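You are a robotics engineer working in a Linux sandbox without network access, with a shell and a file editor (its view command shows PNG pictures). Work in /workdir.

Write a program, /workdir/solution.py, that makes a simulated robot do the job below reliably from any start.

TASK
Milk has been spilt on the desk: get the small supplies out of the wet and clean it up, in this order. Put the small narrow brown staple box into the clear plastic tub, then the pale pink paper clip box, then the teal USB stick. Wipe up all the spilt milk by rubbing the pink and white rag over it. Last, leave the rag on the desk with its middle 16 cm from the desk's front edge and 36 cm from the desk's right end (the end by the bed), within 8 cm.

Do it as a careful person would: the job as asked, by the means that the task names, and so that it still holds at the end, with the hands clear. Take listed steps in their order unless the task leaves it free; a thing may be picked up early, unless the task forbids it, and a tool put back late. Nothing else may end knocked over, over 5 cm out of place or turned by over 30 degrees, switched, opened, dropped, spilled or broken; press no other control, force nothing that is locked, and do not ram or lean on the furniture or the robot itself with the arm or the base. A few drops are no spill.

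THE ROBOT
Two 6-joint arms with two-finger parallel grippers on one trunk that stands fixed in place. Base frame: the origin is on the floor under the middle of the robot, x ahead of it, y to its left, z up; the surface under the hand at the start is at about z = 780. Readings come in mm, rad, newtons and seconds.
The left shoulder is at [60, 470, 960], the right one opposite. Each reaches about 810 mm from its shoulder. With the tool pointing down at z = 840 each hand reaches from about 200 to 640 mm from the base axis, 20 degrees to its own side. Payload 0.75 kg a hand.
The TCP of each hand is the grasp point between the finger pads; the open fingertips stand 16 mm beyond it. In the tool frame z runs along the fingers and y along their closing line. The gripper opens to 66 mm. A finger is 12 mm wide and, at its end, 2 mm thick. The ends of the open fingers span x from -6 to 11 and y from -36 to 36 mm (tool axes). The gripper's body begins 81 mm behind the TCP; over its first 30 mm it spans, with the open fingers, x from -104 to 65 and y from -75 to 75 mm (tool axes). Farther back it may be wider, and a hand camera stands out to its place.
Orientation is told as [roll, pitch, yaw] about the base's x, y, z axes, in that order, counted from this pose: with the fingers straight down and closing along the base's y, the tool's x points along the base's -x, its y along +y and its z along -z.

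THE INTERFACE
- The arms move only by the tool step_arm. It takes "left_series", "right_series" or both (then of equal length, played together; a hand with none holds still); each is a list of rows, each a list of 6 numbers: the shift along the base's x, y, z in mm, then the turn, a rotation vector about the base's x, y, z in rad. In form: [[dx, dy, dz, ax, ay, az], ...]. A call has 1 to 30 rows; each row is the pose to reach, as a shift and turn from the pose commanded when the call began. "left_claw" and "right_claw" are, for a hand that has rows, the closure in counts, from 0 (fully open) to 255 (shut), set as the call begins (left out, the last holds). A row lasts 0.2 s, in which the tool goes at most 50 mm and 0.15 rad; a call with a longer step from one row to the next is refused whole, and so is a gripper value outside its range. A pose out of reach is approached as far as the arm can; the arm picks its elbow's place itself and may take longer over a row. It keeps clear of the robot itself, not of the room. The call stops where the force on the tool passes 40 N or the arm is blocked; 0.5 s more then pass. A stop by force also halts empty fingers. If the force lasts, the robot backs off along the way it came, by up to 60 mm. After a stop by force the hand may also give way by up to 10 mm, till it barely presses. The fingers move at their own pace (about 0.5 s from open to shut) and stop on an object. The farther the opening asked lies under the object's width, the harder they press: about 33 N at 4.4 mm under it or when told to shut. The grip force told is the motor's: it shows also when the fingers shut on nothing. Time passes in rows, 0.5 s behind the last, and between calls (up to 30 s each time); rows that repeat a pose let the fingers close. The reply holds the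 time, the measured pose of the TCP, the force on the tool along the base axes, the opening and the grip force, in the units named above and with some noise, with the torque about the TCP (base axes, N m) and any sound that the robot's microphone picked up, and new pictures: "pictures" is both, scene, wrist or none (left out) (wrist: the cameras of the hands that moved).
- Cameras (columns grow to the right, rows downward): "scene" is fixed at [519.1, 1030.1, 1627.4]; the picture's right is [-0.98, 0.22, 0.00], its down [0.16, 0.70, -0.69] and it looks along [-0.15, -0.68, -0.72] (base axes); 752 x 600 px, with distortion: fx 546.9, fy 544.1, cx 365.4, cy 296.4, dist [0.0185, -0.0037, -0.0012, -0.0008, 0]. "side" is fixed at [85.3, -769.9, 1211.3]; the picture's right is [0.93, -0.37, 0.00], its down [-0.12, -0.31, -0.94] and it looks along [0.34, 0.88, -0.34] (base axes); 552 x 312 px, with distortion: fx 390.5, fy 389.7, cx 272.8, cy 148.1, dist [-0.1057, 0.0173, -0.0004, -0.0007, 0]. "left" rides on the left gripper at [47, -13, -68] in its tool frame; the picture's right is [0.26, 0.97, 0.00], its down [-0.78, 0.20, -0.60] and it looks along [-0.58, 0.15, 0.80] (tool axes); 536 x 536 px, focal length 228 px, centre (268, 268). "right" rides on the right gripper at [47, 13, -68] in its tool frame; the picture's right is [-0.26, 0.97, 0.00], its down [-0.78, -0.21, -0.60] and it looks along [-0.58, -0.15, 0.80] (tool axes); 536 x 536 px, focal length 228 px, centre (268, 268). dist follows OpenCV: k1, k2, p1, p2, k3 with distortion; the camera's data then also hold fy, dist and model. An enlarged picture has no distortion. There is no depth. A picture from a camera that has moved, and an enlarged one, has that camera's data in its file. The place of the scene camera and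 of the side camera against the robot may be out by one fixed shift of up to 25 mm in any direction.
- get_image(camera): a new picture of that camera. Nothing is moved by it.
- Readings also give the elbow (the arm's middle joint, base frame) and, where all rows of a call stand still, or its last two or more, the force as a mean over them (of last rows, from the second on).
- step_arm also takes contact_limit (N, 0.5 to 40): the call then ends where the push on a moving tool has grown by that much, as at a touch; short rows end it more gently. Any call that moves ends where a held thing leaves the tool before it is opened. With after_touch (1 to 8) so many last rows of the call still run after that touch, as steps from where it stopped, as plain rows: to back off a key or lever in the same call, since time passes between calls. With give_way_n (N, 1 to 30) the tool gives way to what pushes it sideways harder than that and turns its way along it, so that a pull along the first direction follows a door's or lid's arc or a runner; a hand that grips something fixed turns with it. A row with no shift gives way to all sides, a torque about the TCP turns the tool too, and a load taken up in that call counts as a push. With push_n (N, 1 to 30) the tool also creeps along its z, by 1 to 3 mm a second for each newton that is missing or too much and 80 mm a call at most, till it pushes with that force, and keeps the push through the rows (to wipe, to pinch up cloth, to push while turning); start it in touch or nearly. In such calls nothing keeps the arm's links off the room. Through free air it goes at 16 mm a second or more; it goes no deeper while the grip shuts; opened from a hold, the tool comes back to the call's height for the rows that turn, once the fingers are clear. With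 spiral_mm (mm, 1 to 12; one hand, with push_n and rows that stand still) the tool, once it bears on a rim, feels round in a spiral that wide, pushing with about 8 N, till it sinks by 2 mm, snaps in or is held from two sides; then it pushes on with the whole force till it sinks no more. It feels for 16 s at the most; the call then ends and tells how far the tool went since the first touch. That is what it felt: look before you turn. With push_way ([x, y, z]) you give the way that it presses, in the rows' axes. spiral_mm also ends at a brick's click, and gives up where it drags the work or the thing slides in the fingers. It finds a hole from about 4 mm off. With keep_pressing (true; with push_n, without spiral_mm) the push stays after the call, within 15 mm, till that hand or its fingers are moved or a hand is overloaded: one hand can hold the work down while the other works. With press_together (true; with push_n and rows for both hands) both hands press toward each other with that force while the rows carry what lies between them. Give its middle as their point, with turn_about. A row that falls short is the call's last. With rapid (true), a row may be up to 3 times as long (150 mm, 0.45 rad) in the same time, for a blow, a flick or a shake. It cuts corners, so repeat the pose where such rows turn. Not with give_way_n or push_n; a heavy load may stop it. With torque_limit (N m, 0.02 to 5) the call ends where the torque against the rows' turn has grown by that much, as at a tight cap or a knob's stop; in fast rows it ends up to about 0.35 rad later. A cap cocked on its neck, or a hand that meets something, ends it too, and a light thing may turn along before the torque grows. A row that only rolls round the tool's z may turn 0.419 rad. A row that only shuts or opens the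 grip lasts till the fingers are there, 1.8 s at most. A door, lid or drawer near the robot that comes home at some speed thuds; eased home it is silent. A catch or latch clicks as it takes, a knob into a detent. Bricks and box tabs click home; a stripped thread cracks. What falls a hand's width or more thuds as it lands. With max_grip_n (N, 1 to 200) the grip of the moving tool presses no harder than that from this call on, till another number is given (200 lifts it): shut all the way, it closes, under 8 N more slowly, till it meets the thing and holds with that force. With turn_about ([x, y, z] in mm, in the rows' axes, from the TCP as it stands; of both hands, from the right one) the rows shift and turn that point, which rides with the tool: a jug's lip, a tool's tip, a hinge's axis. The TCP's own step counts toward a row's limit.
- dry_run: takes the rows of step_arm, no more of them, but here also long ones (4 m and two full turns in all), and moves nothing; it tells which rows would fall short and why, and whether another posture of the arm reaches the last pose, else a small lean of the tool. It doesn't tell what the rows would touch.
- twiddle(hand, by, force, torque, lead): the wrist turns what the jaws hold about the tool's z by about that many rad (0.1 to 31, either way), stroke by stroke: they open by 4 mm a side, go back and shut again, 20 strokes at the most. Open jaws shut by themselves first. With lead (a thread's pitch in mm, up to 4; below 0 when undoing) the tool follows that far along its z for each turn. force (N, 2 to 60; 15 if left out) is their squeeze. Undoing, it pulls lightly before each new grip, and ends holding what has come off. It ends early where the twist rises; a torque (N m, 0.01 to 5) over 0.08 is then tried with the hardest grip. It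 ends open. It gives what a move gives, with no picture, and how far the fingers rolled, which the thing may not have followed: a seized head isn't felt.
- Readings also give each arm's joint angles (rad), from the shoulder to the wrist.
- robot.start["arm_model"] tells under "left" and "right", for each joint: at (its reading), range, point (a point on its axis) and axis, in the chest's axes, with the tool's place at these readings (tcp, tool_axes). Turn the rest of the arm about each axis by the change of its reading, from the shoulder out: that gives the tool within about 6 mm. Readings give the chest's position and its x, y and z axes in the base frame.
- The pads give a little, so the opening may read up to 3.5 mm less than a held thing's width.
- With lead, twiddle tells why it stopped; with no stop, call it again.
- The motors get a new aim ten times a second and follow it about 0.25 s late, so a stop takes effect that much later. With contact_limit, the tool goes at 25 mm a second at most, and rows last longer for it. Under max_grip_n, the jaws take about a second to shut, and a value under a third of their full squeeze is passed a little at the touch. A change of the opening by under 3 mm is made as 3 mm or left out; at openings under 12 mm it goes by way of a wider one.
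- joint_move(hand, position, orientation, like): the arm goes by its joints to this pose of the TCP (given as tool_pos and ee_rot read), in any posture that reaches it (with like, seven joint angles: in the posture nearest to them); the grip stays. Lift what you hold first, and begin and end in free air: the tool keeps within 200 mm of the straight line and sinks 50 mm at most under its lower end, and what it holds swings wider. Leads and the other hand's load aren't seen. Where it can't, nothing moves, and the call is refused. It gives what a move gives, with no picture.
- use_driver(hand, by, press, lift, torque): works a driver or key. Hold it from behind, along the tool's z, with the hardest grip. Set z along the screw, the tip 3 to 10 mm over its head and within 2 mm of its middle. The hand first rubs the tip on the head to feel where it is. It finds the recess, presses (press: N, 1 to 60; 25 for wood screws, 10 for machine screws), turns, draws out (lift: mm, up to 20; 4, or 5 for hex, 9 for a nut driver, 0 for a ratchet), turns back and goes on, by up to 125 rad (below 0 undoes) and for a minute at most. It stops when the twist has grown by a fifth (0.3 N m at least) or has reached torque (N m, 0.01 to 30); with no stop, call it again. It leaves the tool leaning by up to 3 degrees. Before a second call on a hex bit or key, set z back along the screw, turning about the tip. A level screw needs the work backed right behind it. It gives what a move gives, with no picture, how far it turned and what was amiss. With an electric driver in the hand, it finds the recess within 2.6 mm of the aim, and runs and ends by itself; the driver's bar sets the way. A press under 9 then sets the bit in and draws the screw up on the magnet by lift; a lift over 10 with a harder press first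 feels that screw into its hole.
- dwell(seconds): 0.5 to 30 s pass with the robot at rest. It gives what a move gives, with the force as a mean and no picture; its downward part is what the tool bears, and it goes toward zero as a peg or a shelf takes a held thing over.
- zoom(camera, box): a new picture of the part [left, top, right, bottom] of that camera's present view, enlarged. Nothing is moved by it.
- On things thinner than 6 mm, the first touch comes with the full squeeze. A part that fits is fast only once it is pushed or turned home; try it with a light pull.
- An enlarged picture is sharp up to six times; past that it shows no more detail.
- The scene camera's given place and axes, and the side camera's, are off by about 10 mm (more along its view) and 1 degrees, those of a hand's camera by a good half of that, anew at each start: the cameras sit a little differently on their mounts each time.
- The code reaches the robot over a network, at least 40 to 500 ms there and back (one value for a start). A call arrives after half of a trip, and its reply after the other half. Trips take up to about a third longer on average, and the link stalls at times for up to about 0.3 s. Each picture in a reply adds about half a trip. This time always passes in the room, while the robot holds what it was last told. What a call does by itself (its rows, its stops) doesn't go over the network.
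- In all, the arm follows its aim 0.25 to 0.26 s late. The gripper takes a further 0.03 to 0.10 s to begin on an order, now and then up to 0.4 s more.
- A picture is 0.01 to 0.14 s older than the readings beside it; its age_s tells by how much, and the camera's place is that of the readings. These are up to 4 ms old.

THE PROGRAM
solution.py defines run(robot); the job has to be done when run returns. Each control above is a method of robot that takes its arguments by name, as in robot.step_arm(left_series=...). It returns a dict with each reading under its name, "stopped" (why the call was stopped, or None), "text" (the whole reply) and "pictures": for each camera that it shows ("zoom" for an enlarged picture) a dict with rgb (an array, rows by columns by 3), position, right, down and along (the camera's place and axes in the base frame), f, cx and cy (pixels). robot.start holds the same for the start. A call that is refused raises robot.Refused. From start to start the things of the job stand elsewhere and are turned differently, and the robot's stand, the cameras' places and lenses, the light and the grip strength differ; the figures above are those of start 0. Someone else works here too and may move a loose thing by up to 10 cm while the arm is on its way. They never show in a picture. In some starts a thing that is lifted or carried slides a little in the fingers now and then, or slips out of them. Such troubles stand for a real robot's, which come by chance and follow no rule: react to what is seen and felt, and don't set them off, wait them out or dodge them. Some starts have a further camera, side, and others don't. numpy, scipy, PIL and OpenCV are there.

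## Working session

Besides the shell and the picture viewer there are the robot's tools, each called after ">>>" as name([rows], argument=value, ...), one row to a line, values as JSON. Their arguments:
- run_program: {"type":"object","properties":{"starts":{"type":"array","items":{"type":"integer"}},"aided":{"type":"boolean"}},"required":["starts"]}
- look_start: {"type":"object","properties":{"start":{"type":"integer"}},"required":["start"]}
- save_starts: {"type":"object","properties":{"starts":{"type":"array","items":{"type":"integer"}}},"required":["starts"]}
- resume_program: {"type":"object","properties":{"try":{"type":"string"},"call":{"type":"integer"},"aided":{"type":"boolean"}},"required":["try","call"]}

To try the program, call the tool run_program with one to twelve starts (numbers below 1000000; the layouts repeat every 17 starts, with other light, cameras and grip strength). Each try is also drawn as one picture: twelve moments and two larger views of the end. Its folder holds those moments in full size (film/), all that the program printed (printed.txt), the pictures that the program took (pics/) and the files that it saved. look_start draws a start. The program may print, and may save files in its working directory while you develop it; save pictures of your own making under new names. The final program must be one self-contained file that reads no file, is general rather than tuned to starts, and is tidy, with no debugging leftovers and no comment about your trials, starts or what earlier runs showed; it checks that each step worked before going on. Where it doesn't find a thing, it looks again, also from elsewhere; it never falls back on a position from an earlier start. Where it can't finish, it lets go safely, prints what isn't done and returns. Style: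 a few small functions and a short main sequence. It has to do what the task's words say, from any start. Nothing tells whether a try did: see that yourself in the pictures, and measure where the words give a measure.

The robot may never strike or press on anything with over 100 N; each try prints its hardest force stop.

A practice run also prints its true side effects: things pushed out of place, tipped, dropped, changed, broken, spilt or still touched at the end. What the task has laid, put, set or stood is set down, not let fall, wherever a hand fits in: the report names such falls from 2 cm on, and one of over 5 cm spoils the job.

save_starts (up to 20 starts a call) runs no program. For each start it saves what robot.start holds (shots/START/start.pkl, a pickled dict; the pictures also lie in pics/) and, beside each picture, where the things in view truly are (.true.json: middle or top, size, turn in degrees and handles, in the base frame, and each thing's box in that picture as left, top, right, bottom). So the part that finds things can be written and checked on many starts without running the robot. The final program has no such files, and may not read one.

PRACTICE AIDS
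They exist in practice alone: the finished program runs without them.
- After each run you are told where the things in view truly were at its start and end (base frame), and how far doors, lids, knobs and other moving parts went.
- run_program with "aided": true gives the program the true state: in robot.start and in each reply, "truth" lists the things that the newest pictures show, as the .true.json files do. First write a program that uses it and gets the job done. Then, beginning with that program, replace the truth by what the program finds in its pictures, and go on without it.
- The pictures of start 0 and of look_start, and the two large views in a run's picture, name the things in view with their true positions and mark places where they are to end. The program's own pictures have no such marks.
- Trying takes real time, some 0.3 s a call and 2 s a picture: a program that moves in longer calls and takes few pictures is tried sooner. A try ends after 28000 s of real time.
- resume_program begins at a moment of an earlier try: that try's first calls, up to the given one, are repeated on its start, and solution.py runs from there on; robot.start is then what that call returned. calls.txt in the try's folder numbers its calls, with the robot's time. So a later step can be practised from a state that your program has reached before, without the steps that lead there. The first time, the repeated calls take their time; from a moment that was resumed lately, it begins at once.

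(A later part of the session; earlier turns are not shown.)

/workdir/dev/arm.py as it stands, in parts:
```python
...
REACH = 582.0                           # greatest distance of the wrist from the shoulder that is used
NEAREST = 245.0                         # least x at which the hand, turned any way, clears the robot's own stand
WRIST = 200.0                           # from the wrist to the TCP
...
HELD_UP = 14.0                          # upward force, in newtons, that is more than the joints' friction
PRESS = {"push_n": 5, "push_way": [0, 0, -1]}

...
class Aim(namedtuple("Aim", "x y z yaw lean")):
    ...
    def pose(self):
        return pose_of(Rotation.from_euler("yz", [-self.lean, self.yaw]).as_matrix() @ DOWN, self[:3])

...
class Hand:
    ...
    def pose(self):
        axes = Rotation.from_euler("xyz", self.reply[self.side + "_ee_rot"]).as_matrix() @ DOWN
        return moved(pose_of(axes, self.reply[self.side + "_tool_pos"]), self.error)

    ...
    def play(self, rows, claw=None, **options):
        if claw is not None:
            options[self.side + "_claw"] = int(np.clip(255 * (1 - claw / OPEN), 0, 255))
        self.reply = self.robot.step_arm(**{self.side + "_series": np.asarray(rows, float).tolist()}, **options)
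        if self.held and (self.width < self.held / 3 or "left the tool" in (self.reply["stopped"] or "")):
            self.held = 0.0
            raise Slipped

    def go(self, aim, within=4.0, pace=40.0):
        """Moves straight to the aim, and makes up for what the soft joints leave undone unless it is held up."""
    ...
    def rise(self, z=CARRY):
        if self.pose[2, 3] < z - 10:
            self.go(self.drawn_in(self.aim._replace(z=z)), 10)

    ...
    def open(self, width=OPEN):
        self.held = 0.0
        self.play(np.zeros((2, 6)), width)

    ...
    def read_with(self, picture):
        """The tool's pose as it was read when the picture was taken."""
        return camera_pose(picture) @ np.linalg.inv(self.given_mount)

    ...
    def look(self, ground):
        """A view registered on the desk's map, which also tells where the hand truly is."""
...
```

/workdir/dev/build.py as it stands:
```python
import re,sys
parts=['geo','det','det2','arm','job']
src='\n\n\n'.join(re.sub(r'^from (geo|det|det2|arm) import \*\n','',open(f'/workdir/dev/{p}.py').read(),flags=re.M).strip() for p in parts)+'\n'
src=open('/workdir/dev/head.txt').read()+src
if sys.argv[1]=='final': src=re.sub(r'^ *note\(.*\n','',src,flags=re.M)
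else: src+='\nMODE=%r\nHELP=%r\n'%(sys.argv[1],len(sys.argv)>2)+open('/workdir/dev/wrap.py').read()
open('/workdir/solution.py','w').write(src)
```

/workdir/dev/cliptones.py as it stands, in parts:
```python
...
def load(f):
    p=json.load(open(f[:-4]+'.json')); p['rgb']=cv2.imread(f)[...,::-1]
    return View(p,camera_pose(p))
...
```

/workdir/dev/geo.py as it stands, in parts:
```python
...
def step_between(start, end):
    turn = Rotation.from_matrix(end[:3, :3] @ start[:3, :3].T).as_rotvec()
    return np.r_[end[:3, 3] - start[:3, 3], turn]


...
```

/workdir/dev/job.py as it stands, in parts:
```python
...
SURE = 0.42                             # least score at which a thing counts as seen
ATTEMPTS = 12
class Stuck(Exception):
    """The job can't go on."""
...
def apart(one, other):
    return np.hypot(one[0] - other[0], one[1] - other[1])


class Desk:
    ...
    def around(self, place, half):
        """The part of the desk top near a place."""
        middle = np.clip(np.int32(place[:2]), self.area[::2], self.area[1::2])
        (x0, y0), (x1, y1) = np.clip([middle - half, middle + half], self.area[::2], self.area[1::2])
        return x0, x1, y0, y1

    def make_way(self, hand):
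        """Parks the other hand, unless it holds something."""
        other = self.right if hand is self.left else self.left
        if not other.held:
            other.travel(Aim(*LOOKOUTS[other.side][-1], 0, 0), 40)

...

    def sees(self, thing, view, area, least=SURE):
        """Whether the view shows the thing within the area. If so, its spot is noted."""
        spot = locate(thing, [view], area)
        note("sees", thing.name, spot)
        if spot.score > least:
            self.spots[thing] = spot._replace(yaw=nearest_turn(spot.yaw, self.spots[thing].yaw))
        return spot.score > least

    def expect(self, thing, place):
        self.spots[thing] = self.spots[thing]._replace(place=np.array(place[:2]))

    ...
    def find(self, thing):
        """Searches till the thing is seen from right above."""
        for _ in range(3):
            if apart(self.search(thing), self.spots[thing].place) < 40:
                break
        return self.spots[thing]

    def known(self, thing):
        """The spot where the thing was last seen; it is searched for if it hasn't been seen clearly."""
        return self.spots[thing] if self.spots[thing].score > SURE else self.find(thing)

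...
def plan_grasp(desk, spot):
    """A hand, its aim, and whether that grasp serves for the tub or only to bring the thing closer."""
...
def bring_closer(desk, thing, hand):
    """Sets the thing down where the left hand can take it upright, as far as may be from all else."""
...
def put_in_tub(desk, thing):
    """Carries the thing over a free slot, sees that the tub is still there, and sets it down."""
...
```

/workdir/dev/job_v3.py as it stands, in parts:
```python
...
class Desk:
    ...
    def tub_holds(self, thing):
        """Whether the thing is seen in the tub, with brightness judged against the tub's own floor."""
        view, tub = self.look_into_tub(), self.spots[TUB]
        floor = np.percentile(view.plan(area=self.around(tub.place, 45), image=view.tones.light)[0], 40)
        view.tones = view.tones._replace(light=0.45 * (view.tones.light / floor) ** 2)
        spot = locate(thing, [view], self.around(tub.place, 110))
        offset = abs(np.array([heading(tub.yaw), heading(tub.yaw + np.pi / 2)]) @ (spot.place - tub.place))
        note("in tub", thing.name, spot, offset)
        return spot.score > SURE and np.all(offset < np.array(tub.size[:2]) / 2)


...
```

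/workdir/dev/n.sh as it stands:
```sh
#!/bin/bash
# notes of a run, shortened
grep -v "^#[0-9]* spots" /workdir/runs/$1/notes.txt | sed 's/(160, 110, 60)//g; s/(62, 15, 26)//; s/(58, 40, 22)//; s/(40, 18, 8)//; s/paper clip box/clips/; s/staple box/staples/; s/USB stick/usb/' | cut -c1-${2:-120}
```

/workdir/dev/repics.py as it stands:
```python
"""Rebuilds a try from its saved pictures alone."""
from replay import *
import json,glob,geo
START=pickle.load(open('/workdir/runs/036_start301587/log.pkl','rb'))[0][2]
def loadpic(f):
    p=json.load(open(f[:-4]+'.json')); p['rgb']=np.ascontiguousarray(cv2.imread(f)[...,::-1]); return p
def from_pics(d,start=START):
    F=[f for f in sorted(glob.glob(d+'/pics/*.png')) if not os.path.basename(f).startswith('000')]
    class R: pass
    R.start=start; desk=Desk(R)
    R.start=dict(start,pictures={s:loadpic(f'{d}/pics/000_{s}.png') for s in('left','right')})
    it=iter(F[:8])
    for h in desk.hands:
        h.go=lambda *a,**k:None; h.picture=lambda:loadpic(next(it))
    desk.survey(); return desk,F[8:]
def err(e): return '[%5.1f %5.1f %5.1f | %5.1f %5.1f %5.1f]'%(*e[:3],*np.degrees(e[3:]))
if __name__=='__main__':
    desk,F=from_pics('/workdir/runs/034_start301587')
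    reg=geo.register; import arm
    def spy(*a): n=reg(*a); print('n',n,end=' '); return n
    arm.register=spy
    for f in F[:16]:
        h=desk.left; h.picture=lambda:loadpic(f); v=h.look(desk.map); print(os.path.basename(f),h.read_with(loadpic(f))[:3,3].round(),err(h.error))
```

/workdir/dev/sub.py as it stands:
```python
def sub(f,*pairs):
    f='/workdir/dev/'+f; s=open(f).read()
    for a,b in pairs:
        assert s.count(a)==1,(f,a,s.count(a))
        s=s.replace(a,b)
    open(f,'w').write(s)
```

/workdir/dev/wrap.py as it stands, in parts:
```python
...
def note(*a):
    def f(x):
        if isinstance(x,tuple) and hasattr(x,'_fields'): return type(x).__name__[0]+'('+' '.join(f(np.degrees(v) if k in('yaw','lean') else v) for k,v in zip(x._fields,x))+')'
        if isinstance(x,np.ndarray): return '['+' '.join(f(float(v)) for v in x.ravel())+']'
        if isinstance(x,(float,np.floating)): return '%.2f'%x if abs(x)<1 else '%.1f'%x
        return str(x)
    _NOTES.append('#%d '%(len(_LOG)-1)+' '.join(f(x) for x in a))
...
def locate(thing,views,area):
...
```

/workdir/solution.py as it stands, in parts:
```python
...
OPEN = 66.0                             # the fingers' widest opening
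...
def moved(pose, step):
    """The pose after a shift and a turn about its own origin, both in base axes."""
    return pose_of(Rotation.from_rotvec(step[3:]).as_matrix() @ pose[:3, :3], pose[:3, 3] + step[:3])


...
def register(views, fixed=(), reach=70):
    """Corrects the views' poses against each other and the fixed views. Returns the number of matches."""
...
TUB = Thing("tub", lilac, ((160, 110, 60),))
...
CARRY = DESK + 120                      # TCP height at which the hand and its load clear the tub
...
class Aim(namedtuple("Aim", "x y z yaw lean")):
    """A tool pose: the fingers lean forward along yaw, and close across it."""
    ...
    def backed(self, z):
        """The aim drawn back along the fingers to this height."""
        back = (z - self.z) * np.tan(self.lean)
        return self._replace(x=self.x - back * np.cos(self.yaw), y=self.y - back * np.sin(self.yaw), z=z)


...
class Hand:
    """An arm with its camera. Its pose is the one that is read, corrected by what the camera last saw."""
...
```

```bash
cd /workdir/dev; cat > evreg.py <<'E'
from repics import *
import arm
from multiprocessing import Pool
job.locate=lambda *a:None
def one(d):
    try: desk,F=from_pics(d)
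    except Exception as e: return []
    reg=geo.register; N=[0]; out=[]
    def spy(*a): N[0]=reg(*a); return N[0]
    arm.register=spy; last={}
    for f in F[:60]:
        h=desk.left if 'left' in os.path.basename(f) else desk.right; p=loadpic(f); h.picture=lambda:p
        e0=h.error.copy(); h.look(desk.map); pose=h.read_with(p); mv=step_between(last.get(h.side,np.eye(4)),pose); j=h.error-e0
        out.append((d.split('/')[-1],os.path.basename(f),N[0],np.linalg.norm(j[:3]),np.degrees(np.linalg.norm(j[3:])),np.linalg.norm(mv[:3]),np.degrees(np.linalg.norm(mv[3:])),*pose[:3,3],h.side in last))
        if N[0]<30: h.error=e0
        else: last[h.side]=pose
    return out
if __name__=='__main__':
    cv2.setNumThreads(1)
    D=sorted(d for d in glob.glob('/workdir/runs/0[23]*') if d.split('/')[-1][:3] in('020','021','022','023','026','027','028','031','034','036'))
    with Pool(2) as p: R=sum(p.map(one,D,1),[])
    pickle.dump(R,open('/tmp/evreg.pkl','wb')); print(len(D),len(R))
E
time python3 evreg.py; python3 - <<'E'
import pickle,numpy as np
R=[r for r in pickle.load(open('/tmp/evreg.pkl','rb')) if r[-1]]; A=np.array([r[2:10] for r in R],float)
for near in (1,0):
  for lo,hi in((0,1),(1,12),(12,16),(16,20),(20,25),(25,30),(30,40),(40,60),(60,999)):
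    m=(A[:,0]>=lo)&(A[:,0]<hi)&(((A[:,3]<100)&(A[:,4]<20))==near)
    if m.any(): print('near' if near else 'far ',lo,hi,m.sum(),'mm',np.percentile(A[m,1],[50,90,100]).round(1),'deg',np.percentile(A[m,2],[50,90,100]).round(1))
E
```

```text
49 1350
near 0 1 3 mm [0. 0. 0.] deg [0. 0. 0.]
near 1 12 6 mm [2.9 6.  7.3] deg [1.1 1.9 2.6]
near 12 16 19 mm [ 1.8 14.4 18.9] deg [0.9 2.7 7.8]
near 16 20 29 mm [1.3 3.1 8.3] deg [0.6 1.4 2.7]
near 20 25 23 mm [1.2 2.8 3.4] deg [0.5 1.1 1.5]
near 25 30 20 mm [0.7 1.7 2.2] deg [0.3 0.7 0.7]
near 30 40 29 mm [0.7 1.4 1.6] deg [0.3 0.5 0.6]
near 40 60 136 mm [0.7 1.4 3. ] deg [0.2 0.5 1. ]
near 60 999 328 mm [0.6 1.6 2.8] deg [0.2 0.5 0.8]
far  0 1 6 mm [0. 0. 0.] deg [0. 0. 0.]
far  1 12 5 mm [4.  6.8 8.2] deg [1.1 3.5 4.1]
far  12 16 3 mm [3.2 4.9 5.3] deg [1.4 2.1 2.3]
far  16 20 7 mm [5.2 8.8 9. ] deg [1.7 2.8 3. ]
far  20 25 12 mm [3.  8.2 8.7] deg [0.8 2.9 3.2]
far  25 30 26 mm [3.3 5.4 8.4] deg [0.9 1.7 3. ]
far  30 40 72 mm [ 2.9  6.4 10.4] deg [1.1 1.7 2.9]
far  40 60 135 mm [ 3.8  8.5 20. ] deg [1.4 2.6 3.9]
far  60 999 398 mm [ 3.1  6.7 11.7] deg [1.3 2.5 4.3]
real	2m5.425s
user	3m59.136s
sys	0m3.217s
```

```bash
cd /workdir; python3 - <<'E'
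import pickle,numpy as np
R=pickle.load(open('/tmp/evreg.pkl','rb'))
for r in R:
    if (r[0] in('034_start416448','027_start453227','028_start453227') and r[7]<270 and r[8]>120 and r[9]<910 and int(r[1][:3])<110) or (r[2]<20 and r[3]>7): print(r[0],r[1],r[2],'%.1f mm %.1f deg'%r[3:5],np.round(r[7:10]))
E
cp dev/final_v3.py solution.py; cat >> solution.py <<'E'


def run(robot):
    hand = Hand(robot, "left")
    for x in (212, 222, 232, 242, 252):
        line = []
        for yaw in (-160, -128, -90, -55, -25, 10, 52):
            for tilt in (0, 4, 8, 12, 16, 20, 24, 99):
                aim = Aim(x, 150, 800, np.radians(yaw), 0)
                rows = [step_between(hand.pose, moved(aim.backed(z).pose(), np.r_[0, 0, 0, 0, np.radians(tilt), 0])).tolist() for z in (CARRY, aim.z)]
                if tilt == 99 or "short" not in robot.dry_run(left_series=rows)["text"]:
                    break
            line.append(f"{yaw}:{tilt}")
        print(x, *line)
E
```

```text
021_start310 175_right.png 11 8.2 mm 4.1 deg [ 616. -271.  843.]
021_start311 165_right.png 16 8.3 mm 2.7 deg [ 572. -265.  848.]
023_start90217 038_left.png 16 7.1 mm 2.5 deg [262. 363. 906.]
026_start41004 042_left.png 17 9.0 mm 2.6 deg [330. 243. 901.]
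026_start41004 127_left.png 18 8.7 mm 3.0 deg [406. 295. 906.]
027_start453227 058_left.png 18 5.2 mm 0.7 deg [242. 177. 899.]
027_start453227 060_left.png 11 4.0 mm 2.5 deg [239. 174. 861.]
027_start453227 063_left.png 0 0.0 mm 0.0 deg [237. 174. 832.]
027_start453227 074_left.png 36 3.4 mm 1.0 deg [234. 178. 906.]
027_start453227 076_left.png 14 0.7 mm 0.4 deg [231. 183. 857.]
027_start453227 079_left.png 9 1.0 mm 0.7 deg [233. 183. 832.]
027_start453227 131_left.png 12 13.5 mm 1.4 deg [ 534.  614. 1083.]
028_start453227 057_left.png 29 4.7 mm 0.7 deg [243. 177. 899.]
028_start453227 061_left.png 15 3.2 mm 1.0 deg [236. 172. 858.]
028_start453227 063_left.png 0 0.0 mm 0.0 deg [236. 174. 831.]
028_start453227 075_left.png 32 3.3 mm 1.1 deg [233. 176. 907.]
028_start453227 077_left.png 11 0.9 mm 0.3 deg [230. 181. 858.]
028_start453227 080_left.png 8 4.3 mm 1.2 deg [230. 182. 827.]
028_start453227 094_left.png 32 3.0 mm 1.0 deg [233. 176. 906.]
028_start453227 096_left.png 14 1.2 mm 0.3 deg [230. 183. 860.]
028_start453227 098_left.png 0 0.0 mm 0.0 deg [232. 181. 831.]
034_start301587 062_left.png 15 18.9 mm 7.5 deg [240. 171. 859.]
034_start301587 065_left.png 9 7.3 mm 2.6 deg [247. 180. 845.]
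034_start416448 098_left.png 76 5.0 mm 2.2 deg [249. 164. 896.]
034_start416448 100_left.png 63 0.6 mm 0.4 deg [250. 168. 861.]
034_start416448 102_left.png 34 0.8 mm 0.6 deg [251. 170. 830.]
036_start301587 084_left.png 15 18.2 mm 7.8 deg [242. 172. 858.]
```

>>> run_program(starts=[7], aided=true)

```text
start 7: the program ran to its end; ended at 29 s after 76 calls; force stops 0; side effects: none; picture: runs/039_start7/film.png
truly, at the start (base frame, mm): staple box middle [403.0, 170.0, 793.0], turned 58.0 degrees; clear tub middle [359.0, 324.0, 810.0], turned 49.0 degrees; paper clip box middle [243.0, 169.0, 791.0], turned 140.0 degrees; usb stick middle [275.0, 49.0, 784.0], turned -90.0 degrees; pink rag middle [569.0, -217.0, 788.0], its own corners [[487.0, -151.0, 781.0], [535.0, -273.0, 781.0], [646.0, -292.0, 785.0], [647.0, -140.0, 781.0]], 46% lying open; front desk strip top [355.0, 335.0, 780.0], turned -90.0 degrees; near power lead middle [586.0, 354.0, 786.0]; crumpled plastic bag middle [596.0, 338.0, 784.0], its own corners [[509.0, 441.0, 787.0], [519.0, 252.0, 780.0], [680.0, 234.0, 781.0], [678.0, 434.0, 780.0]], 80% lying open; near lead plug middle [609.0, 333.0, 800.0], turned 35.0 degrees; video lead middle [657.0, 154.0, 784.0]; near lead connector middle [654.0, 368.0, 789.0], turned -174.0 degrees; near video lead plug middle [687.0, 281.0, 788.0], turned 172.0 degrees; small bubble wrap scrap middle [665.0, 395.0, 798.0], its own corners [[611.0, 410.0, 790.0], [646.0, 342.0, 809.0], [718.0, 381.0, 787.0], [681.0, 448.0, 783.0]], 95% lying open; top paper sheet middle [689.0, 115.0, 806.0], its own corners [[574.0, 201.0, 794.0], [594.0, 6.0, 796.0], [804.0, 28.0, 817.0], [783.0, 223.0, 815.0]], 100% lying open; bottom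 paper sheet middle [688.0, 113.0, 805.0], its own corners [[576.0, 204.0, 794.0], [589.0, 8.0, 795.0], [800.0, 22.0, 816.0], [786.0, 218.0, 815.0]], 100% lying open; middle paper sheet middle [690.0, 115.0, 806.0], its own corners [[572.0, 198.0, 794.0], [598.0, 4.0, 797.0], [808.0, 33.0, 817.0], [781.0, 227.0, 815.0]], 100% lying open
truly, at the end (base frame, mm): staple box middle [403.0, 170.0, 793.0], turned 58.0 degrees; clear tub middle [359.0, 324.0, 810.0], turned 49.0 degrees; paper clip box middle [243.0, 169.0, 791.0], turned 140.0 degrees; usb stick middle [275.0, 49.0, 784.0], turned -90.0 degrees; pink rag middle [569.0, -217.0, 788.0], its own corners [[487.0, -151.0, 781.0], [535.0, -273.0, 781.0], [646.0, -292.0, 785.0], [647.0, -140.0, 781.0]], 46% lying open; front desk strip top [355.0, 335.0, 780.0], turned -90.0 degrees; near power lead middle [586.0, 354.0, 786.0]; crumpled plastic bag middle [596.0, 338.0, 784.0], its own corners [[509.0, 441.0, 787.0], [519.0, 252.0, 780.0], [680.0, 234.0, 781.0], [678.0, 434.0, 780.0]], 80% lying open; near lead plug middle [609.0, 333.0, 800.0], turned 35.0 degrees; video lead middle [657.0, 154.0, 784.0]; near lead connector middle [654.0, 368.0, 789.0], turned -174.0 degrees; near video lead plug middle [687.0, 281.0, 788.0], turned 172.0 degrees; small bubble wrap scrap middle [665.0, 395.0, 798.0], its own corners [[611.0, 410.0, 790.0], [646.0, 342.0, 809.0], [718.0, 381.0, 787.0], [681.0, 448.0, 783.0]], 95% lying open; top paper sheet middle [689.0, 115.0, 806.0], its own corners [[574.0, 201.0, 794.0], [594.0, 6.0, 796.0], [804.0, 28.0, 817.0], [783.0, 223.0, 815.0]], 100% lying open; bottom paper sheet middle [688.0, 113.0, 805.0], its own corners [[576.0, 204.0, 794.0], [589.0, 8.0, 795.0], [800.0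, 22.0, 816.0], [786.0, 218.0, 815.0]], 100% lying open; middle paper sheet middle [690.0, 115.0, 806.0], its own corners [[572.0, 198.0, 794.0], [598.0, 4.0, 797.0], [808.0, 33.0, 817.0], [781.0, 227.0, 815.0]], 100% lying open
212 -160:4 -128:99 -90:99 -55:99 -25:8 10:0 52:99
222 -160:0 -128:8 -90:16 -55:16 -25:0 10:0 52:16
232 -160:0 -128:0 -90:0 -55:0 -25:0 10:0 52:0
242 -160:0 -128:0 -90:0 -55:0 -25:0 10:0 52:0
252 -160:0 -128:0 -90:0 -55:0 -25:0 10:0 52:0
```

```bash
cd /workdir/dev; cp job.py job_v5.py; cp arm.py arm_v5.py; grep -n "def look_into_tub" -A14 job.py; sed -n '/^def pick_up/,/^def set_down/p;/^def stow/,/^# ----/p' job.py; sed -n '/    def look(/,/return view/p' arm.py
```

```text
113:    def look_into_tub(self, *expected):
114-        """Notes where along the tub its contents lie, with brightness judged against the tub's own floor."""
115-        view, tub = self.over_tub(), self.spots[TUB]
116-        floor = np.percentile(view.plan(area=self.around(tub.place, 45), image=view.tones.light)[0], 40)
117-        view.tones = view.tones._replace(light=0.45 * (view.tones.light / floor) ** 2)
118-        for thing in (*self.in_tub, *expected):
119-            spot = locate(thing, [view], self.around(tub.place, 110))
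120-            offset = np.array([heading(tub.yaw), heading(tub.yaw + np.pi / 2)]) @ (spot.place - tub.place)
121-            note("in tub", thing.name, spot, offset)
122-            if spot.score > SURE and np.all(abs(offset) < np.array(tub.size[:2]) / 2):
123-                self.in_tub[thing] = offset[0], abs(heading(spot.yaw - tub.yaw)) @ spot.size[:2] / 2
124-
125-    def free_slot(self, width):
126-        """The first place along the tub with room for this width and the fingers, else the roomiest."""
127-        slots = np.arange(width / 2 - 50, 59 - width / 2)
def pick_up(desk, thing, hand, aim):
    """Comes down on the thing in steps, looking before each, and lifts it. False if it has moved or isn't held."""
    desk.make_way(hand)
    hand.travel(aim.backed(CARRY))
    for z in (DESK + 80, DESK + 52, aim.z):
        was = desk.spots[thing].place
        seen = desk.sees(thing, hand.look(desk.map), desk.around(was, 90), 0.3)
        spot = desk.spots[thing]
        if not seen or apart(spot.place, was) > 15:
            return False
        x, y = spot.place
        aim = aim._replace(x=np.clip(NEAREST, x, x + 7), y=y, yaw=nearest_turn(spot.yaw, aim.yaw))
        if z > aim.z:
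            hand.go(aim.backed(z))
    hand.open(spot.size[1] + 24)
    hand.go(aim, 6, 12)
    if thing is STICK:
        hand.touch()
    note("down", hand.pose[:3, 3], aim)
    if hand.pose[2, 3] > aim.z + 9 or not hand.shut(12, 8):
        return False
    lifted = aim.backed(CARRY)
    hand.go(lifted._replace(x=max(lifted.x, desk.corner[0] + 45)), 10, 25)     # not out over the desk's edge
    return True


def set_down(hand, aim, above=35):
def stow(desk, thing):
    """Gets the thing into the tub, taking it anew wherever it has been moved or has slipped to."""
    for _ in range(ATTEMPTS):
        hand, aim, direct = plan_grasp(desk, desk.known(thing))
        try:
            if pick_up(desk, thing, hand, aim):
                put_in_tub(desk, thing) if direct else bring_closer(desk, thing, hand)
        except Slipped:
            note("SLIP", hand.pose[:3, 3])
            desk.expect(thing, hand.pose[:3, 3])
        hand.rise()
        hand.open()
        if apart(desk.spots[thing].place, desk.spots[TUB].place) < 160:
            desk.look_into_tub(thing)
        if thing in desk.in_tub:
            return
        desk.find(thing)
    raise Stuck("it doesn't stay in the hand")


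# ---------------------------------------------------------------- the rag
    def look(self, ground):
        """A view registered on the desk's map, which also tells where the hand truly is."""
        picture = self.picture()
        view = self.view(picture)
        if register([view], [ground], 40):
            self.error = step_between(self.read_with(picture), view.pose @ np.linalg.inv(self.mount))
        view.tones = tones_of(view, self.beige)
        return view
```

```bash
cd /workdir/dev; python3 - <<'E'
from sub import sub
sub('arm.py',
('NEAREST = 245.0 ','NEAREST = 242.0 '),
('PRESS = {"push_n"','MATCHES = 22                            # least number of matches on the desk\'s pattern that fixes a camera\'s pose\nPRESS = {"push_n"'),
('''        """A view registered on the desk's map, which also tells where the hand truly is."""
        picture = self.picture()
        view = self.view(picture)
        if register([view], [ground], 40):
            self.error = step_between(self.read_with(picture), view.pose @ np.linalg.inv(self.mount))
        view.tones''','''        """A new view. If it shows enough of the desk's map, it also tells where the hand truly is."""
        picture = self.picture()
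        fitted = self.view(picture)
        if register([fitted], [ground], 40) >= MATCHES:
            self.error = step_between(self.read_with(picture), fitted.pose @ np.linalg.inv(self.mount))
        view = self.view(picture)
        view.tones'''))
sub('job.py',
('def look_into_tub(self, *expected):','def look_into_tub(self, *expected, least=SURE):'),
('''            if spot.score > SURE and np.all(abs(offset) < np.array(tub.size[:2]) / 2):
''','''            if spot.score > least and np.all(abs(offset) < np.array(tub.size[:2]) / 2):
                self.spots[thing] = spot
'''),
('''def pick_up(desk, thing, hand, aim):
    """Comes down on the thing in steps, looking before each, and lifts it. False if it has moved or isn't held."""
    desk.make_way(hand)
''','''def pick_up(desk, thing, hand, aim, wary):
    """Comes down on the thing in steps, looking before each, and lifts it. False if it isn't held.

    A wary hand turns back when a look doesn't show the thing in its place.
    """
    spot = desk.spots[thing]
    desk.make_way(hand)
'''),
('''        was = desk.spots[thing].place
        seen = desk.sees(thing, hand.look(desk.map), desk.around(was, 90), 0.3)
        spot = desk.spots[thing]
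        if not seen or apart(spot.place, was) > 15:
            return False
''','''        seen = locate(thing, [hand.look(desk.map)], desk.around(spot.place, 90))
        note("close", thing.name, seen, wary)
        if seen.score > 0.3 and apart(seen.place, spot.place) < 15:
            spot = seen
        elif wary:
            return False
'''),
('x, x + 7)','x, x + 11)'),
('hand.open(spot.size[1] + 24)','hand.open(spot.size[1] + (14 if thing in desk.in_tub else 24))'),
('''        return False
    lifted =''','''        return False
    desk.in_tub.pop(thing, None)
    lifted ='''),
('''def stow(desk, thing):
    """Gets the thing into the tub, taking it anew wherever it has been moved or has slipped to."""
    for _ in range(ATTEMPTS):
        hand, aim, direct = plan_grasp(desk, desk.known(thing))
        try:
            if pick_up(desk, thing, hand, aim):
                put_in_tub(desk, thing) if direct else bring_closer(desk, thing, hand)
        except Slipped:
            note("SLIP", hand.pose[:3, 3])
            desk.expect(thing, hand.pose[:3, 3])
        hand.rise()
        hand.open()
        if apart(desk.spots[thing].place, desk.spots[TUB].place) < 160:
            desk.look_into_tub(thing)
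        if thing in desk.in_tub:
            return
        desk.find(thing)
    raise Stuck("it doesn't stay in the hand")
''','''def carry(desk, thing, wary):
    """One try at taking the thing to the tub, or closer to it. True if it has been set down in the tub."""
    hand, aim, direct = plan_grasp(desk, desk.spots[thing])
    try:
        carried = pick_up(desk, thing, hand, aim, wary)
        if carried:
            put_in_tub(desk, thing) if direct else bring_closer(desk, thing, hand)
    except Slipped:
        note("SLIP", hand.pose[:3, 3])
        carried = False
        desk.expect(thing, hand.pose[:3, 3])
    hand.rise()
    hand.open()
    return carried and direct


def stow(desk, thing):
    """Sets the thing down in the tub, taking it anew wherever it has been moved or has fallen to.

    A second try at the same place isn't wary, since the hand's own shadow can hide a thing from close by.
    """
    tried, retakes = (np.inf, np.inf), 0
    for _ in range(ATTEMPTS):
        place = desk.known(thing).place
        placed = carry(desk, thing, wary=apart(place, tried) > 15 and thing not in desk.in_tub)
        tried = place
        if apart(desk.spots[thing].place, desk.spots[TUB].place) < 160:
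            desk.look_into_tub(thing, least=SURE / 2 if placed else SURE)
        if thing not in desk.in_tub:
            desk.find(thing)
        elif placed:
            return
        elif (retakes := retakes + 1) > 3:
            print(f"The {thing.name} has fallen into the tub and could not be set down anew.")
            return
    raise Stuck("the hand can't get or keep hold of it")
'''),
('def sees(self, thing, view, area, least=SURE):','def sees(self, thing, view, area):'),
('''        if spot.score > least:
            self.spots[thing] = spot._replace''','''        if spot.score > SURE:
            self.spots[thing] = spot._replace'''),
('return spot.score > least','return spot.score > SURE'))
E
cat >> wrap.py <<'E'
if MODE=='tubdrop':      # lets each thing go once while it is over the tub
    STEPS=STEPS[:4]; _set=set_down; _DROPPED=set()
    def set_down(hand,aim,above=35):
        import inspect; f=inspect.stack()[1]; th=f.frame.f_locals.get('thing')
        if f.function=='put_in_tub' and th not in _DROPPED:
            _DROPPED.add(th); note('INJECT',th.name); rng=np.random.default_rng(int(abs(aim.x*7+aim.y)))
            hand.go(aim._replace(x=aim.x+rng.uniform(-10,10),y=aim.y+rng.uniform(-10,10),z=CARRY,yaw=aim.yaw+rng.uniform(-.3,.3)))
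            hand.open(min(hand.width+14,OPEN)); hand.play(np.zeros((2,6)),0); raise Slipped
        return _set(hand,aim,above)
E
cd ..; python3 dev/build.py tubdrop; python3 -c "import ast;ast.parse(open('solution.py').read())"
```

```text
(no output)
```

>>> run_program(starts=[786238,16,7], aided=true)

```text
start 786238: the program ran to its end; ended at 311 s after 237 calls; force stops 0; side effects: staple box was dropped, not set down; clip box was dropped, not set down; usb stick was dropped, not set down; staple box was let fall 7 cm into its place; paper clip box was let fall 9 cm into its place; usb stick was let fall 9 cm into its place; picture: runs/040_start786238/film.png
truly, at the start (base frame, mm): staple box middle [452.0, -22.0, 793.0], turned 47.0 degrees; clear tub middle [382.0, 189.0, 810.0], turned -101.0 degrees; paper clip box middle [334.0, -35.0, 791.0], turned 159.0 degrees; usb stick middle [275.0, -1.0, 784.0], turned -90.0 degrees; pink rag middle [569.0, -267.0, 788.0], its own corners [[487.0, -201.0, 781.0], [535.0, -323.0, 781.0], [646.0, -342.0, 785.0], [647.0, -190.0, 781.0]], 46% lying open; front desk strip top [355.0, 285.0, 780.0], turned -90.0 degrees; near power lead middle [586.0, 304.0, 786.0]; crumpled plastic bag middle [596.0, 288.0, 784.0], its own corners [[509.0, 391.0, 787.0], [519.0, 202.0, 780.0], [680.0, 184.0, 781.0], [678.0, 384.0, 780.0]], 80% lying open; near lead plug middle [609.0, 283.0, 800.0], turned 35.0 degrees; video lead middle [657.0, 104.0, 784.0]; bottom paper sheet middle [688.0, 63.0, 805.0], its own corners [[576.0, 154.0, 794.0], [589.0, -42.0, 795.0], [800.0, -28.0, 816.0], [786.0, 168.0, 815.0]], 100% lying open; top paper sheet middle [689.0, 65.0, 806.0], its own corners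 [[574.0, 151.0, 794.0], [594.0, -44.0, 796.0], [804.0, -22.0, 817.0], [783.0, 173.0, 815.0]], 100% lying open; middle paper sheet middle [690.0, 65.0, 806.0], its own corners [[572.0, 148.0, 794.0], [598.0, -46.0, 797.0], [808.0, -17.0, 817.0], [781.0, 177.0, 815.0]], 100% lying open; lower blue folder cover middle [674.0, -12.0, 796.0], turned to -0.0 degrees (shut 0.0, open 178.0); lower blue folder middle [673.0, -13.0, 794.0], turned -86.0 degrees; near video lead plug middle [687.0, 231.0, 788.0], turned 172.0 degrees
truly, at the end (base frame, mm): staple box middle [418.0, 184.0, 797.0], turned 78.0 degrees; clear tub middle [386.0, 188.0, 810.0], turned -100.0 degrees; paper clip box middle [371.0, 198.0, 795.0], turned 171.0 degrees; usb stick middle [323.0, 201.0, 794.0], turned 164.0 degrees; pink rag middle [569.0, -267.0, 788.0], its own corners [[487.0, -201.0, 781.0], [535.0, -323.0, 781.0], [646.0, -342.0, 785.0], [647.0, -190.0, 781.0]], 46% lying open; front desk strip top [355.0, 285.0, 780.0], turned -90.0 degrees; number pad zero key middle [735.0, -269.0, 796.0], slid to -0.0 (shut 0.0, open 3.0); number pad dot key middle [735.0, -297.0, 796.0], slid to -0.0 (shut 0.0, open 3.0); right key middle [735.0, -236.0, 796.0], slid to -0.0 (shut 0.0, open 3.0); down key middle [735.0, -217.0, 796.0], slid to -0.0 (shut 0.0, open 3.0); left key middle [735.0, -198.0, 796.0], slid to -0.0 (shut 0.0, open 3.0); number pad enter key middle [745.0, -316.0, 796.0], slid to -0.0 (shut 0.0, open 3.0); number pad two key middle [754.0, -279.0, 796.0], slid to -0.0 (shut 0.0, open 3.0); number pad one key middle [754.0, -260.0, 796.0], slid to -0.0 (shut 0.0, open 3.0); number pad three key middle [754.0, -297.0, 796.0], slid to -0.0 (shut 0.0, open 3.0); up key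 middle [754.0, -217.0, 796.0], slid to -0.0 (shut 0.0, open 3.0)
truly, parts that move: lower blue folder cover turns from 0 (shut) to 178 (open) degrees: -0 at the start, -0 to -0 on the way, -0 at the end; socket one switch turns from -11 (shut) to 11 (open) degrees: -11 at the start, -11 to -11 on the way, -11 at the end; upper blue folder cover turns from 0 (shut) to 178 (open) degrees: -0 at the start, -0 to -0 on the way, -0 at the end; yellow folder cover turns from 0 (shut) to 178 (open) degrees: -0 at the start, -0 to -0 on the way, -0 at the end; number pad dot key slides from 0 (shut) to 3 (open) mm: -0 at the start, -0 to -0 on the way, -0 at the end; number pad zero key slides from 0 (shut) to 3 (open) mm: -0 at the start, -0 to -0 on the way, -0 at the end; number pad enter key slides from 0 (shut) to 3 (open) mm: -0 at the start, -0 to -0 on the way, -0 at the end; right key slides from 0 (shut) to 3 (open) mm: -0 at the start, -0 to -0 on the way, -0 at the end
Could not put the USB stick into the tub: the USB stick isn't to be seen. Not done: put the USB stick into the tub

start 16: the program ran to its end; ended at 376 s after 262 calls; force stops 2, the hardest at 40 N; side effects: staple box was dropped, not set down; clip box was dropped, not set down; usb stick was dropped, not set down; staple box was let fall 8 cm into its place; paper clip box was let fall 9 cm into its place; usb stick was let fall 8 cm into its place; picture: runs/040_start16/film.png
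truly, at the start (base frame, mm): staple box middle [456.0, -22.0, 793.0], turned 74.0 degrees; clear tub middle [306.0, 330.0, 810.0], turned -102.0 degrees; paper clip box middle [255.0, 164.0, 791.0], turned -10.0 degrees; usb stick middle [275.0, -1.0, 784.0], turned -90.0 degrees; pink rag middle [569.0, -267.0, 788.0], its own corners [[487.0, -201.0, 781.0], [535.0, -323.0, 781.0], [646.0, -342.0, 785.0], [647.0, -190.0, 781.0]], 46% lying open; front desk strip top [355.0, 285.0, 780.0], turned -90.0 degrees; near power lead middle [586.0, 304.0, 786.0]; crumpled plastic bag middle [596.0, 288.0, 784.0], its own corners [[509.0, 391.0, 787.0], [519.0, 202.0, 780.0], [680.0, 184.0, 781.0], [678.0, 384.0, 780.0]], 80% lying open; near lead plug middle [609.0, 283.0, 800.0], turned 35.0 degrees; near lead connector middle [654.0, 318.0, 789.0], turned -174.0 degrees; video lead middle [657.0, 104.0, 784.0]; near video lead plug middle [687.0, 231.0, 788.0], turned 172.0 degrees; small bubble wrap scrap middle [665.0, 345.0, 798.0], its own corners [[611.0, 360.0, 790.0], [646.0, 292.0, 809.0], [718.0, 331.0, 787.0], [681.0, 398.0, 783.0]], 95% lying open; top paper sheet middle [689.0, 65.0, 806.0], its own corners [[574.0, 151.0, 794.0], [594.0, -44.0, 796.0], [804.0, -22.0, 817.0], [783.0, 173.0, 815.0]], 100% lying open; bottom paper sheet middle [688.0, 63.0, 805.0], its own corners [[576.0, 154.0, 794.0], [589.0, -42.0, 795.0], [800.0, -28.0, 816.0], [786.0, 168.0, 815.0]], 100% lying open; middle paper sheet middle [690.0, 65.0, 806.0], its own corners [[572.0, 148.0, 794.0], [598.0, -46.0, 797.0], [808.0, -17.0, 817.0], [781.0, 177.0, 815.0]], 100% lying open
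truly, at the end (base frame, mm): staple box middle [382.0, 293.0, 797.0], turned 68.0 degrees; clear tub middle [321.0, 315.0, 810.0], turned -113.0 degrees; paper clip box middle [358.0, 309.0, 795.0], turned -23.0 degrees; usb stick middle [260.0, 334.0, 793.0], turned 155.0 degrees; pink rag middle [569.0, -267.0, 788.0], its own corners [[487.0, -201.0, 781.0], [535.0, -323.0, 781.0], [646.0, -342.0, 785.0], [647.0, -190.0, 781.0]], 46% lying open; front desk strip top [355.0, 285.0, 780.0], turned -90.0 degrees; number pad zero key middle [735.0, -269.0, 796.0], slid to -0.0 (shut 0.0, open 3.0); right key middle [735.0, -236.0, 796.0], slid to -0.0 (shut 0.0, open 3.0); number pad dot key middle [735.0, -297.0, 796.0], slid to -0.0 (shut 0.0, open 3.0); down key middle [735.0, -217.0, 796.0], slid to -0.0 (shut 0.0, open 3.0); left key middle [735.0, -198.0, 796.0], slid to -0.0 (shut 0.0, open 3.0); number pad enter key middle [745.0, -316.0, 796.0], slid to -0.0 (shut 0.0, open 3.0); number pad one key middle [754.0, -260.0, 796.0], slid to -0.0 (shut 0.0, open 3.0); number pad two key middle [754.0, -279.0, 796.0], slid to -0.0 (shut 0.0, open 3.0); number pad three key middle [754.0, -297.0, 796.0], slid to -0.0 (shut 0.0, open 3.0); up key middle [754.0, -217.0, 796.0], slid to -0.0 (shut 0.0, open 3.0)
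truly, parts that move: lower blue folder cover turns from 0 (shut) to 178 (open) degrees: -0 at the start, -0 to -0 on the way, -0 at the end; upper blue folder cover turns from 0 (shut) to 178 (open) degrees: -0 at the start, -0 to -0 on the way, -0 at the end; down key slides from 0 (shut) to 3 (open) mm: -0 at the start, -0 to -0 on the way, -0 at the end; right key slides from 0 (shut) to 3 (open) mm: -0 at the start, -0 to -0 on the way, -0 at the end; number pad zero key slides from 0 (shut) to 3 (open) mm: -0 at the start, -0 to -0 on the way, -0 at the end; yellow folder cover turns from 0 (shut) to 178 (open) degrees: -0 at the start, -0 to -0 on the way, -0 at the end; number pad dot key slides from 0 (shut) to 3 (open) mm: -0 at the start, -0 to -0 on the way, -0 at the end; number pad enter key slides from 0 (shut) to 3 (open) mm: -0 at the start, -0 to -0 on the way, -0 at the end
Could not put the USB stick into the tub: the USB stick isn't to be seen. Not done: put the USB stick into the tub

start 7: the program ran to its end; ended at 402 s after 217 calls; force stops 0; side effects: clear tub was pushed out of place; clear tub was dropped, not set down; usb stick was dropped, not set down; clip box was dropped, not set down; paper clip box was let fall 7 cm into its place; usb stick was let fall 27 cm into its place; picture: runs/040_start7/film.png
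truly, at the start (base frame, mm): staple box middle [403.0, 170.0, 793.0], turned 58.0 degrees; clear tub middle [359.0, 324.0, 810.0], turned 49.0 degrees; paper clip box middle [243.0, 169.0, 791.0], turned 140.0 degrees; usb stick middle [275.0, 49.0, 784.0], turned -90.0 degrees; pink rag middle [569.0, -217.0, 788.0], its own corners [[487.0, -151.0, 781.0], [535.0, -273.0, 781.0], [646.0, -292.0, 785.0], [647.0, -140.0, 781.0]], 46% lying open; front desk strip top [355.0, 335.0, 780.0], turned -90.0 degrees; near power lead middle [586.0, 354.0, 786.0]; crumpled plastic bag middle [596.0, 338.0, 784.0], its own corners [[509.0, 441.0, 787.0], [519.0, 252.0, 780.0], [680.0, 234.0, 781.0], [678.0, 434.0, 780.0]], 80% lying open; near lead plug middle [609.0, 333.0, 800.0], turned 35.0 degrees; video lead middle [657.0, 154.0, 784.0]; near lead connector middle [654.0, 368.0, 789.0], turned -174.0 degrees; near video lead plug middle [687.0, 281.0, 788.0], turned 172.0 degrees; small bubble wrap scrap middle [665.0, 395.0, 798.0], its own corners [[611.0, 410.0, 790.0], [646.0, 342.0, 809.0], [718.0, 381.0, 787.0], [681.0, 448.0, 783.0]], 95% lying open; top paper sheet middle [689.0, 115.0, 806.0], its own corners [[574.0, 201.0, 794.0], [594.0, 6.0, 796.0], [804.0, 28.0, 817.0], [783.0, 223.0, 815.0]], 100% lying open; bottom paper sheet middle [688.0, 113.0, 805.0], its own corners [[576.0, 204.0, 794.0], [589.0, 8.0, 795.0], [800.0, 22.0, 816.0], [786.0, 218.0, 815.0]], 100% lying open; middle paper sheet middle [690.0, 115.0, 806.0], its own corners [[572.0, 198.0, 794.0], [598.0, 4.0, 797.0], [808.0, 33.0, 817.0], [781.0, 227.0, 815.0]], 100% lying open
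truly, at the end (base frame, mm): staple box middle [300.0, 117.0, 797.0], turned 134.0 degrees; clear tub middle [333.0, 156.0, 810.0], turned -42.0 degrees; paper clip box middle [318.0, 143.0, 795.0], turned -134.0 degrees; usb stick middle [369.0, 149.0, 793.0], turned 143.0 degrees; pink rag middle [569.0, -217.0, 788.0], its own corners [[487.0, -151.0, 781.0], [535.0, -273.0, 781.0], [646.0, -292.0, 785.0], [647.0, -140.0, 781.0]], 46% lying open; front desk strip top [355.0, 335.0, 780.0], turned -90.0 degrees; pen middle [525.0, 830.0, 785.0], turned -94.0 degrees; paint brush middle [585.0, 820.0, 788.0], turned -86.0 degrees; socket one switch middle [682.0, 675.0, 817.0], turned to -11.0 degrees (shut -11.0, open 11.0); socket two switch middle [682.0, 741.0, 817.0], turned to -11.0 degrees (shut -11.0, open 11.0); large bubble wrap middle [683.0, 539.0, 805.0], its own corners [[530.0, 653.0, 842.0], [504.0, 473.0, 820.0], [831.0, 404.0, 830.0], [864.0, 622.0, 838.0]], 86% lying open; socket three switch middle [682.0, 807.0, 817.0], turned to -11.0 degrees (shut -11.0, open 11.0)
truly, parts that move: lower blue folder cover turns from 0 (shut) to 178 (open) degrees: -0 at the start, -0 to -0 on the way, -0 at the end; upper blue folder cover turns from 0 (shut) to 178 (open) degrees: -0 at the start, -0 to -0 on the way, -0 at the end; left key slides from 0 (shut) to 3 (open) mm: -0 at the start, -0 to -0 on the way, -0 at the end; right ctrl key slides from 0 (shut) to 3 (open) mm: -0 at the start, -0 to -0 on the way, -0 at the end; down key slides from 0 (shut) to 3 (open) mm: -0 at the start, -0 to -0 on the way, -0 at the end; right key slides from 0 (shut) to 3 (open) mm: -0 at the start, -0 to -0 on the way, -0 at the end; number pad zero key slides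 from 0 (shut) to 3 (open) mm: -0 at the start, -0 to -0 on the way, -0 at the end; number pad dot key slides from 0 (shut) to 3 (open) mm: -0 at the start, -0 to -0 on the way, -0 at the end
Could not put the USB stick into the tub: the USB stick isn't to be seen. Not done: put the USB stick into the tub
```

```bash
cd /workdir; for s in 786238 7; do echo == $s; dev/n.sh 040_start$s 110 | awk '/INJECT/{p=1} p' | grep -v "^#[0-9]* tub\|MISS" | head -62; done
```

```text
== 786238
#61 INJECT staples
#64 SLIP [421.2 181.7 897.8]
#67 sees tub S([382.0 185.5] 169.0  0.80)
#67 in tub staples S([420.0 183.0] 80.0  0.75) [-37.8 -4.8]
#69 close staples S([420.0 182.0] 80.0  0.71) False
#72 close staples S([421.0 181.0] 80.0  0.65) False
#75 close staples S([424.0 179.0] 81.0  0.63) False
#77 down [420.5 182.1 804.0] A(424.0 179.0 805.0 -99.0 0.00)
#88 set 14.2 [421.6 178.4 804.3] A(424.1 177.3 806.0 -101.0 0.00)
#94 sees tub S([385.0 184.0] 170.0  0.76)
#94 in tub staples S([418.0 180.0] 79.0  0.73) [-33.2 -1.8]
#97 close clips S([334.0 -40.5] 69.0  0.86) True
#100 close clips S([334.0 -40.0] 68.0  0.64) True
#102 close clips S([334.0 -40.0] 68.0  0.25) True
#108 sees clips S([334.0 -40.0] 68.0  0.84)
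#111 close clips S([334.0 -40.0] 69.0  0.86) False
#113 close clips S([334.0 -40.0] 69.0  0.64) False
#115 close clips S([334.0 -40.0] 69.0  0.26) False
#117 down [334.5 -41.0 807.9] A(334.0 -40.0 805.0 -111.0 5.0)
#124 INJECT clips
#127 SLIP [375.9 187.6 898.3]
#130 sees tub S([386.5 183.0] 170.0  0.78)
#130 in tub staples S([418.0 180.0] 80.0  0.74) [-31.5 -2.5]
#130 in tub clips S([375.0 187.0] 64.0  0.82) [12.0 -1.9]
#133 close clips S([375.0 184.0] 62.0  0.36) False
#136 close clips S([364.5 194.5] 72.0 (58, 22, 40) 0.31) False
#138 close clips S([343.0 204.5] 82.0 (58, 22, 40) 0.22) False
#140 down [370.9 186.5 822.8] A(364.5 194.5 805.0 -108.0 0.00)
#145 sees tub S([386.5 183.5] 170.0  0.73)
#145 in tub staples S([419.0 179.0] 78.0  0.65) [-32.8 -1.2]
#145 in tub clips S([375.0 191.5] 64.0  0.79) [12.7 -5.9]
#145 in tub clips S([375.0 191.5] 64.0  0.79) [12.7 -5.9]
#148 close clips S([373.5 188.0] 61.0  0.31) False
#151 close clips S([365.5 194.0] 72.0 (58, 22, 40) 0.28) False
#153 close clips S([383.5 176.0] 72.0  0.22) False
#155 down [373.0 187.5 804.7] A(373.5 188.0 805.0 -119.0 0.00)
#167 set 39.5 [375.8 185.5 802.2] A(377.9 185.0 806.0 -100.0 0.00)
#173 sees tub S([386.5 183.5] 170.0  0.76)
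#173 in tub staples S([419.0 180.0] 78.0  0.75) [-32.6 -2.2]
#173 in tub clips S([372.0 194.5] 81.0  0.80) [16.2 -8.3]
#175 close usb S([275.5 1.5] 90.0  0.87) True
#180 close usb S([275.5 1.0] 90.0  0.87) True
#183 close usb S([275.5 1.0] 90.0  0.86) True
#188 down [274.6 2.3 798.4] A(275.5 1.0 800.0 -90.0 0.00)
#194 INJECT usb
#198 SLIP [344.4 201.2 899.9]
#201 sees tub S([386.5 183.5] 170.0  0.75)
#201 in tub staples S([419.0 180.0] 78.0  0.77) [-32.6 -2.2]
#201 in tub clips S([372.0 194.5] 81.0  0.80) [16.2 -8.3]
#201 in tub usb S([322.5 205.0] 73.0  0.37) [66.8 -10.1]
#203 sees usb S([323.5 204.5] 74.0  0.35)
#205 sees usb S([325.0 206.5] 70.0  0.32)
#207 sees usb S([419.5 325.0] 65.0  0.08)
#209 sees usb S([445.0 175.5] 85.0  0.15)
#211 sees usb S([577.0 210.0] 90.0  0.16)
#213 sees usb S([499.0 326.5] 74.0  0.08)
#215 sees usb S([464.5 366.0] 90.0  0.08)
#218 sees usb S([347.5 119.0] 54.0  0.16)
#221 sees usb S([236.5 54.5] 127.0  0.09)
#223 sees usb S([355.0 104.0] 117.0  0.09)
#226 sees usb S([190.0 555.5] 124.0  0.08)
#228 sees usb S([421.0 366.5] 116.0  0.07)
== 7
#32 INJECT staples
#35 SLIP [379.5 293.4 900.8]
#38 sees tub S([357.0 322.5] 139.0  0.71)
#38 in tub staples S([381.0 295.0] 234.0  0.73) [-36.2 5.0]
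#41 close staples S([381.0 297.0] 233.0  0.70) False
#43 close staples S([381.0 297.0] 233.0  0.68) False
#45 close staples S([383.0 296.0] 235.0  0.59) False
#47 down [382.9 295.9 805.8] A(383.0 296.0 805.0 55.0 0.00)
#59 set 14.2 [387.8 296.0 804.9] A(389.4 294.4 806.0 49.0 0.00)
#64 sees tub S([358.5 319.5] 140.0  0.69)
#64 in tub staples S([384.0 295.0] 229.0  0.75) [-35.3 2.4]
#67 close clips S([241.5 166.5] 51.0  0.89) True
#70 close clips S([241.5 167.5] 52.0  0.69) True
#72 close clips S([243.0 168.5] 51.0  0.61) True
#74 down [241.3 168.8 804.7] A(243.0 168.5 805.0 -129.0 0.00)
#76 STOPPED stopped in row 5 (left hand): the held thing left the tool; the commanded pose is now the measured
#76 SLIP [268.7 172.0 886.4]
#80 sees clips S([252.0 177.0] 51.0  0.90)
#82 close clips S([252.0 177.0] 51.0  0.90) False
#84 close clips S([250.5 177.0] 51.0  0.73) False
#86 close clips S([252.0 178.5] 51.0  0.65) False
#88 down [252.2 177.5 805.8] A(252.0 178.5 805.0 -129.0 0.00)
#94 INJECT clips
#98 SLIP [351.9 318.8 901.2]
#101 sees tub S([358.5 319.5] 140.0  0.70)
#101 in tub staples S([384.0 295.0] 229.0  0.77) [-35.3 2.4]
#101 in tub clips S([350.0 323.0] 45.0  0.86) [8.8 2.8]
#104 close clips S([351.5 324.5] 45.0  0.48) False
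#106 close clips S([352.5 324.0] 44.0  0.41) False
#108 close clips S([353.5 324.0] 21.0  0.25) False
#110 down [353.9 324.1 806.5] A(352.5 324.0 805.0 44.0 0.00)
#122 set 39.4 [350.2 323.9 805.2] A(354.1 323.2 806.0 50.0 0.00)
#127 sees tub S([358.5 319.5] 140.0  0.73)
#127 in tub staples S([387.0 292.0] 228.0  0.76) [-39.5 2.7]
#127 in tub clips S([347.0 323.0] 50.0  0.88) [11.1 4.7]
#130 close usb S([276.0 54.0] 90.0  0.85) True
#132 close usb S([274.5 54.0] 90.0  0.85) True
#134 close usb S([274.5 54.0] 90.0  0.84) True
#139 down [273.1 55.2 797.1] A(274.5 54.0 800.0 -90.0 0.00)
#145 INJECT usb
#148 SLIP [311.6 359.4 897.3]
#151 sees tub S([358.5 319.5] 140.0  0.67)
#151 in tub staples S([387.0 292.0] 228.0  0.74) [-39.5 2.7]
#151 in tub clips S([347.0 323.0] 51.0  0.88) [11.1 4.7]
#151 in tub usb S([312.5 362.0] 47.0  0.42) [62.6 -3.0]
#153 close usb S([313.5 362.0] 48.0  0.80) False
#155 close usb S([313.0 362.0] 48.0  0.81) False
#157 close usb S([313.0 362.0] 48.0  0.82) False
#162 down [310.7 362.1 800.0] A(313.0 362.0 800.0 48.0 0.00)
#168 sees tub S([358.5 370.5] 118.0  0.18)
#170 sees tub S([391.5 243.0] 154.0  0.16)
#172 sees tub S([354.0 406.5] 74.0  0.19)
#174 sees tub S([459.0 312.0] 81.0  0.23)
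#176 sees tub S([310.5 110.5] 136.0  0.19)
#177 STOPPED stopped in row 3 (left hand): the held thing left the tool; the commanded pose is now the measure
#177 SLIP [429.1 193.0 1080.2]
#180 sees tub S([558.0 387.0] 33.0  0.13)
#182 sees tub S([334.5 159.0] 47.0  0.43)
#184 sees tub S([331.5 153.5] 48.0  0.71)
#184 in tub staples S([298.0 115.0] 135.0  0.59) [51.0 0.87]
#184 in tub clips S([317.0 142.0] 136.0  0.87) [18.2 -3.1]
#184 in tub usb S([372.5 152.5] 38.0  0.33) [-26.7 31.1]
```

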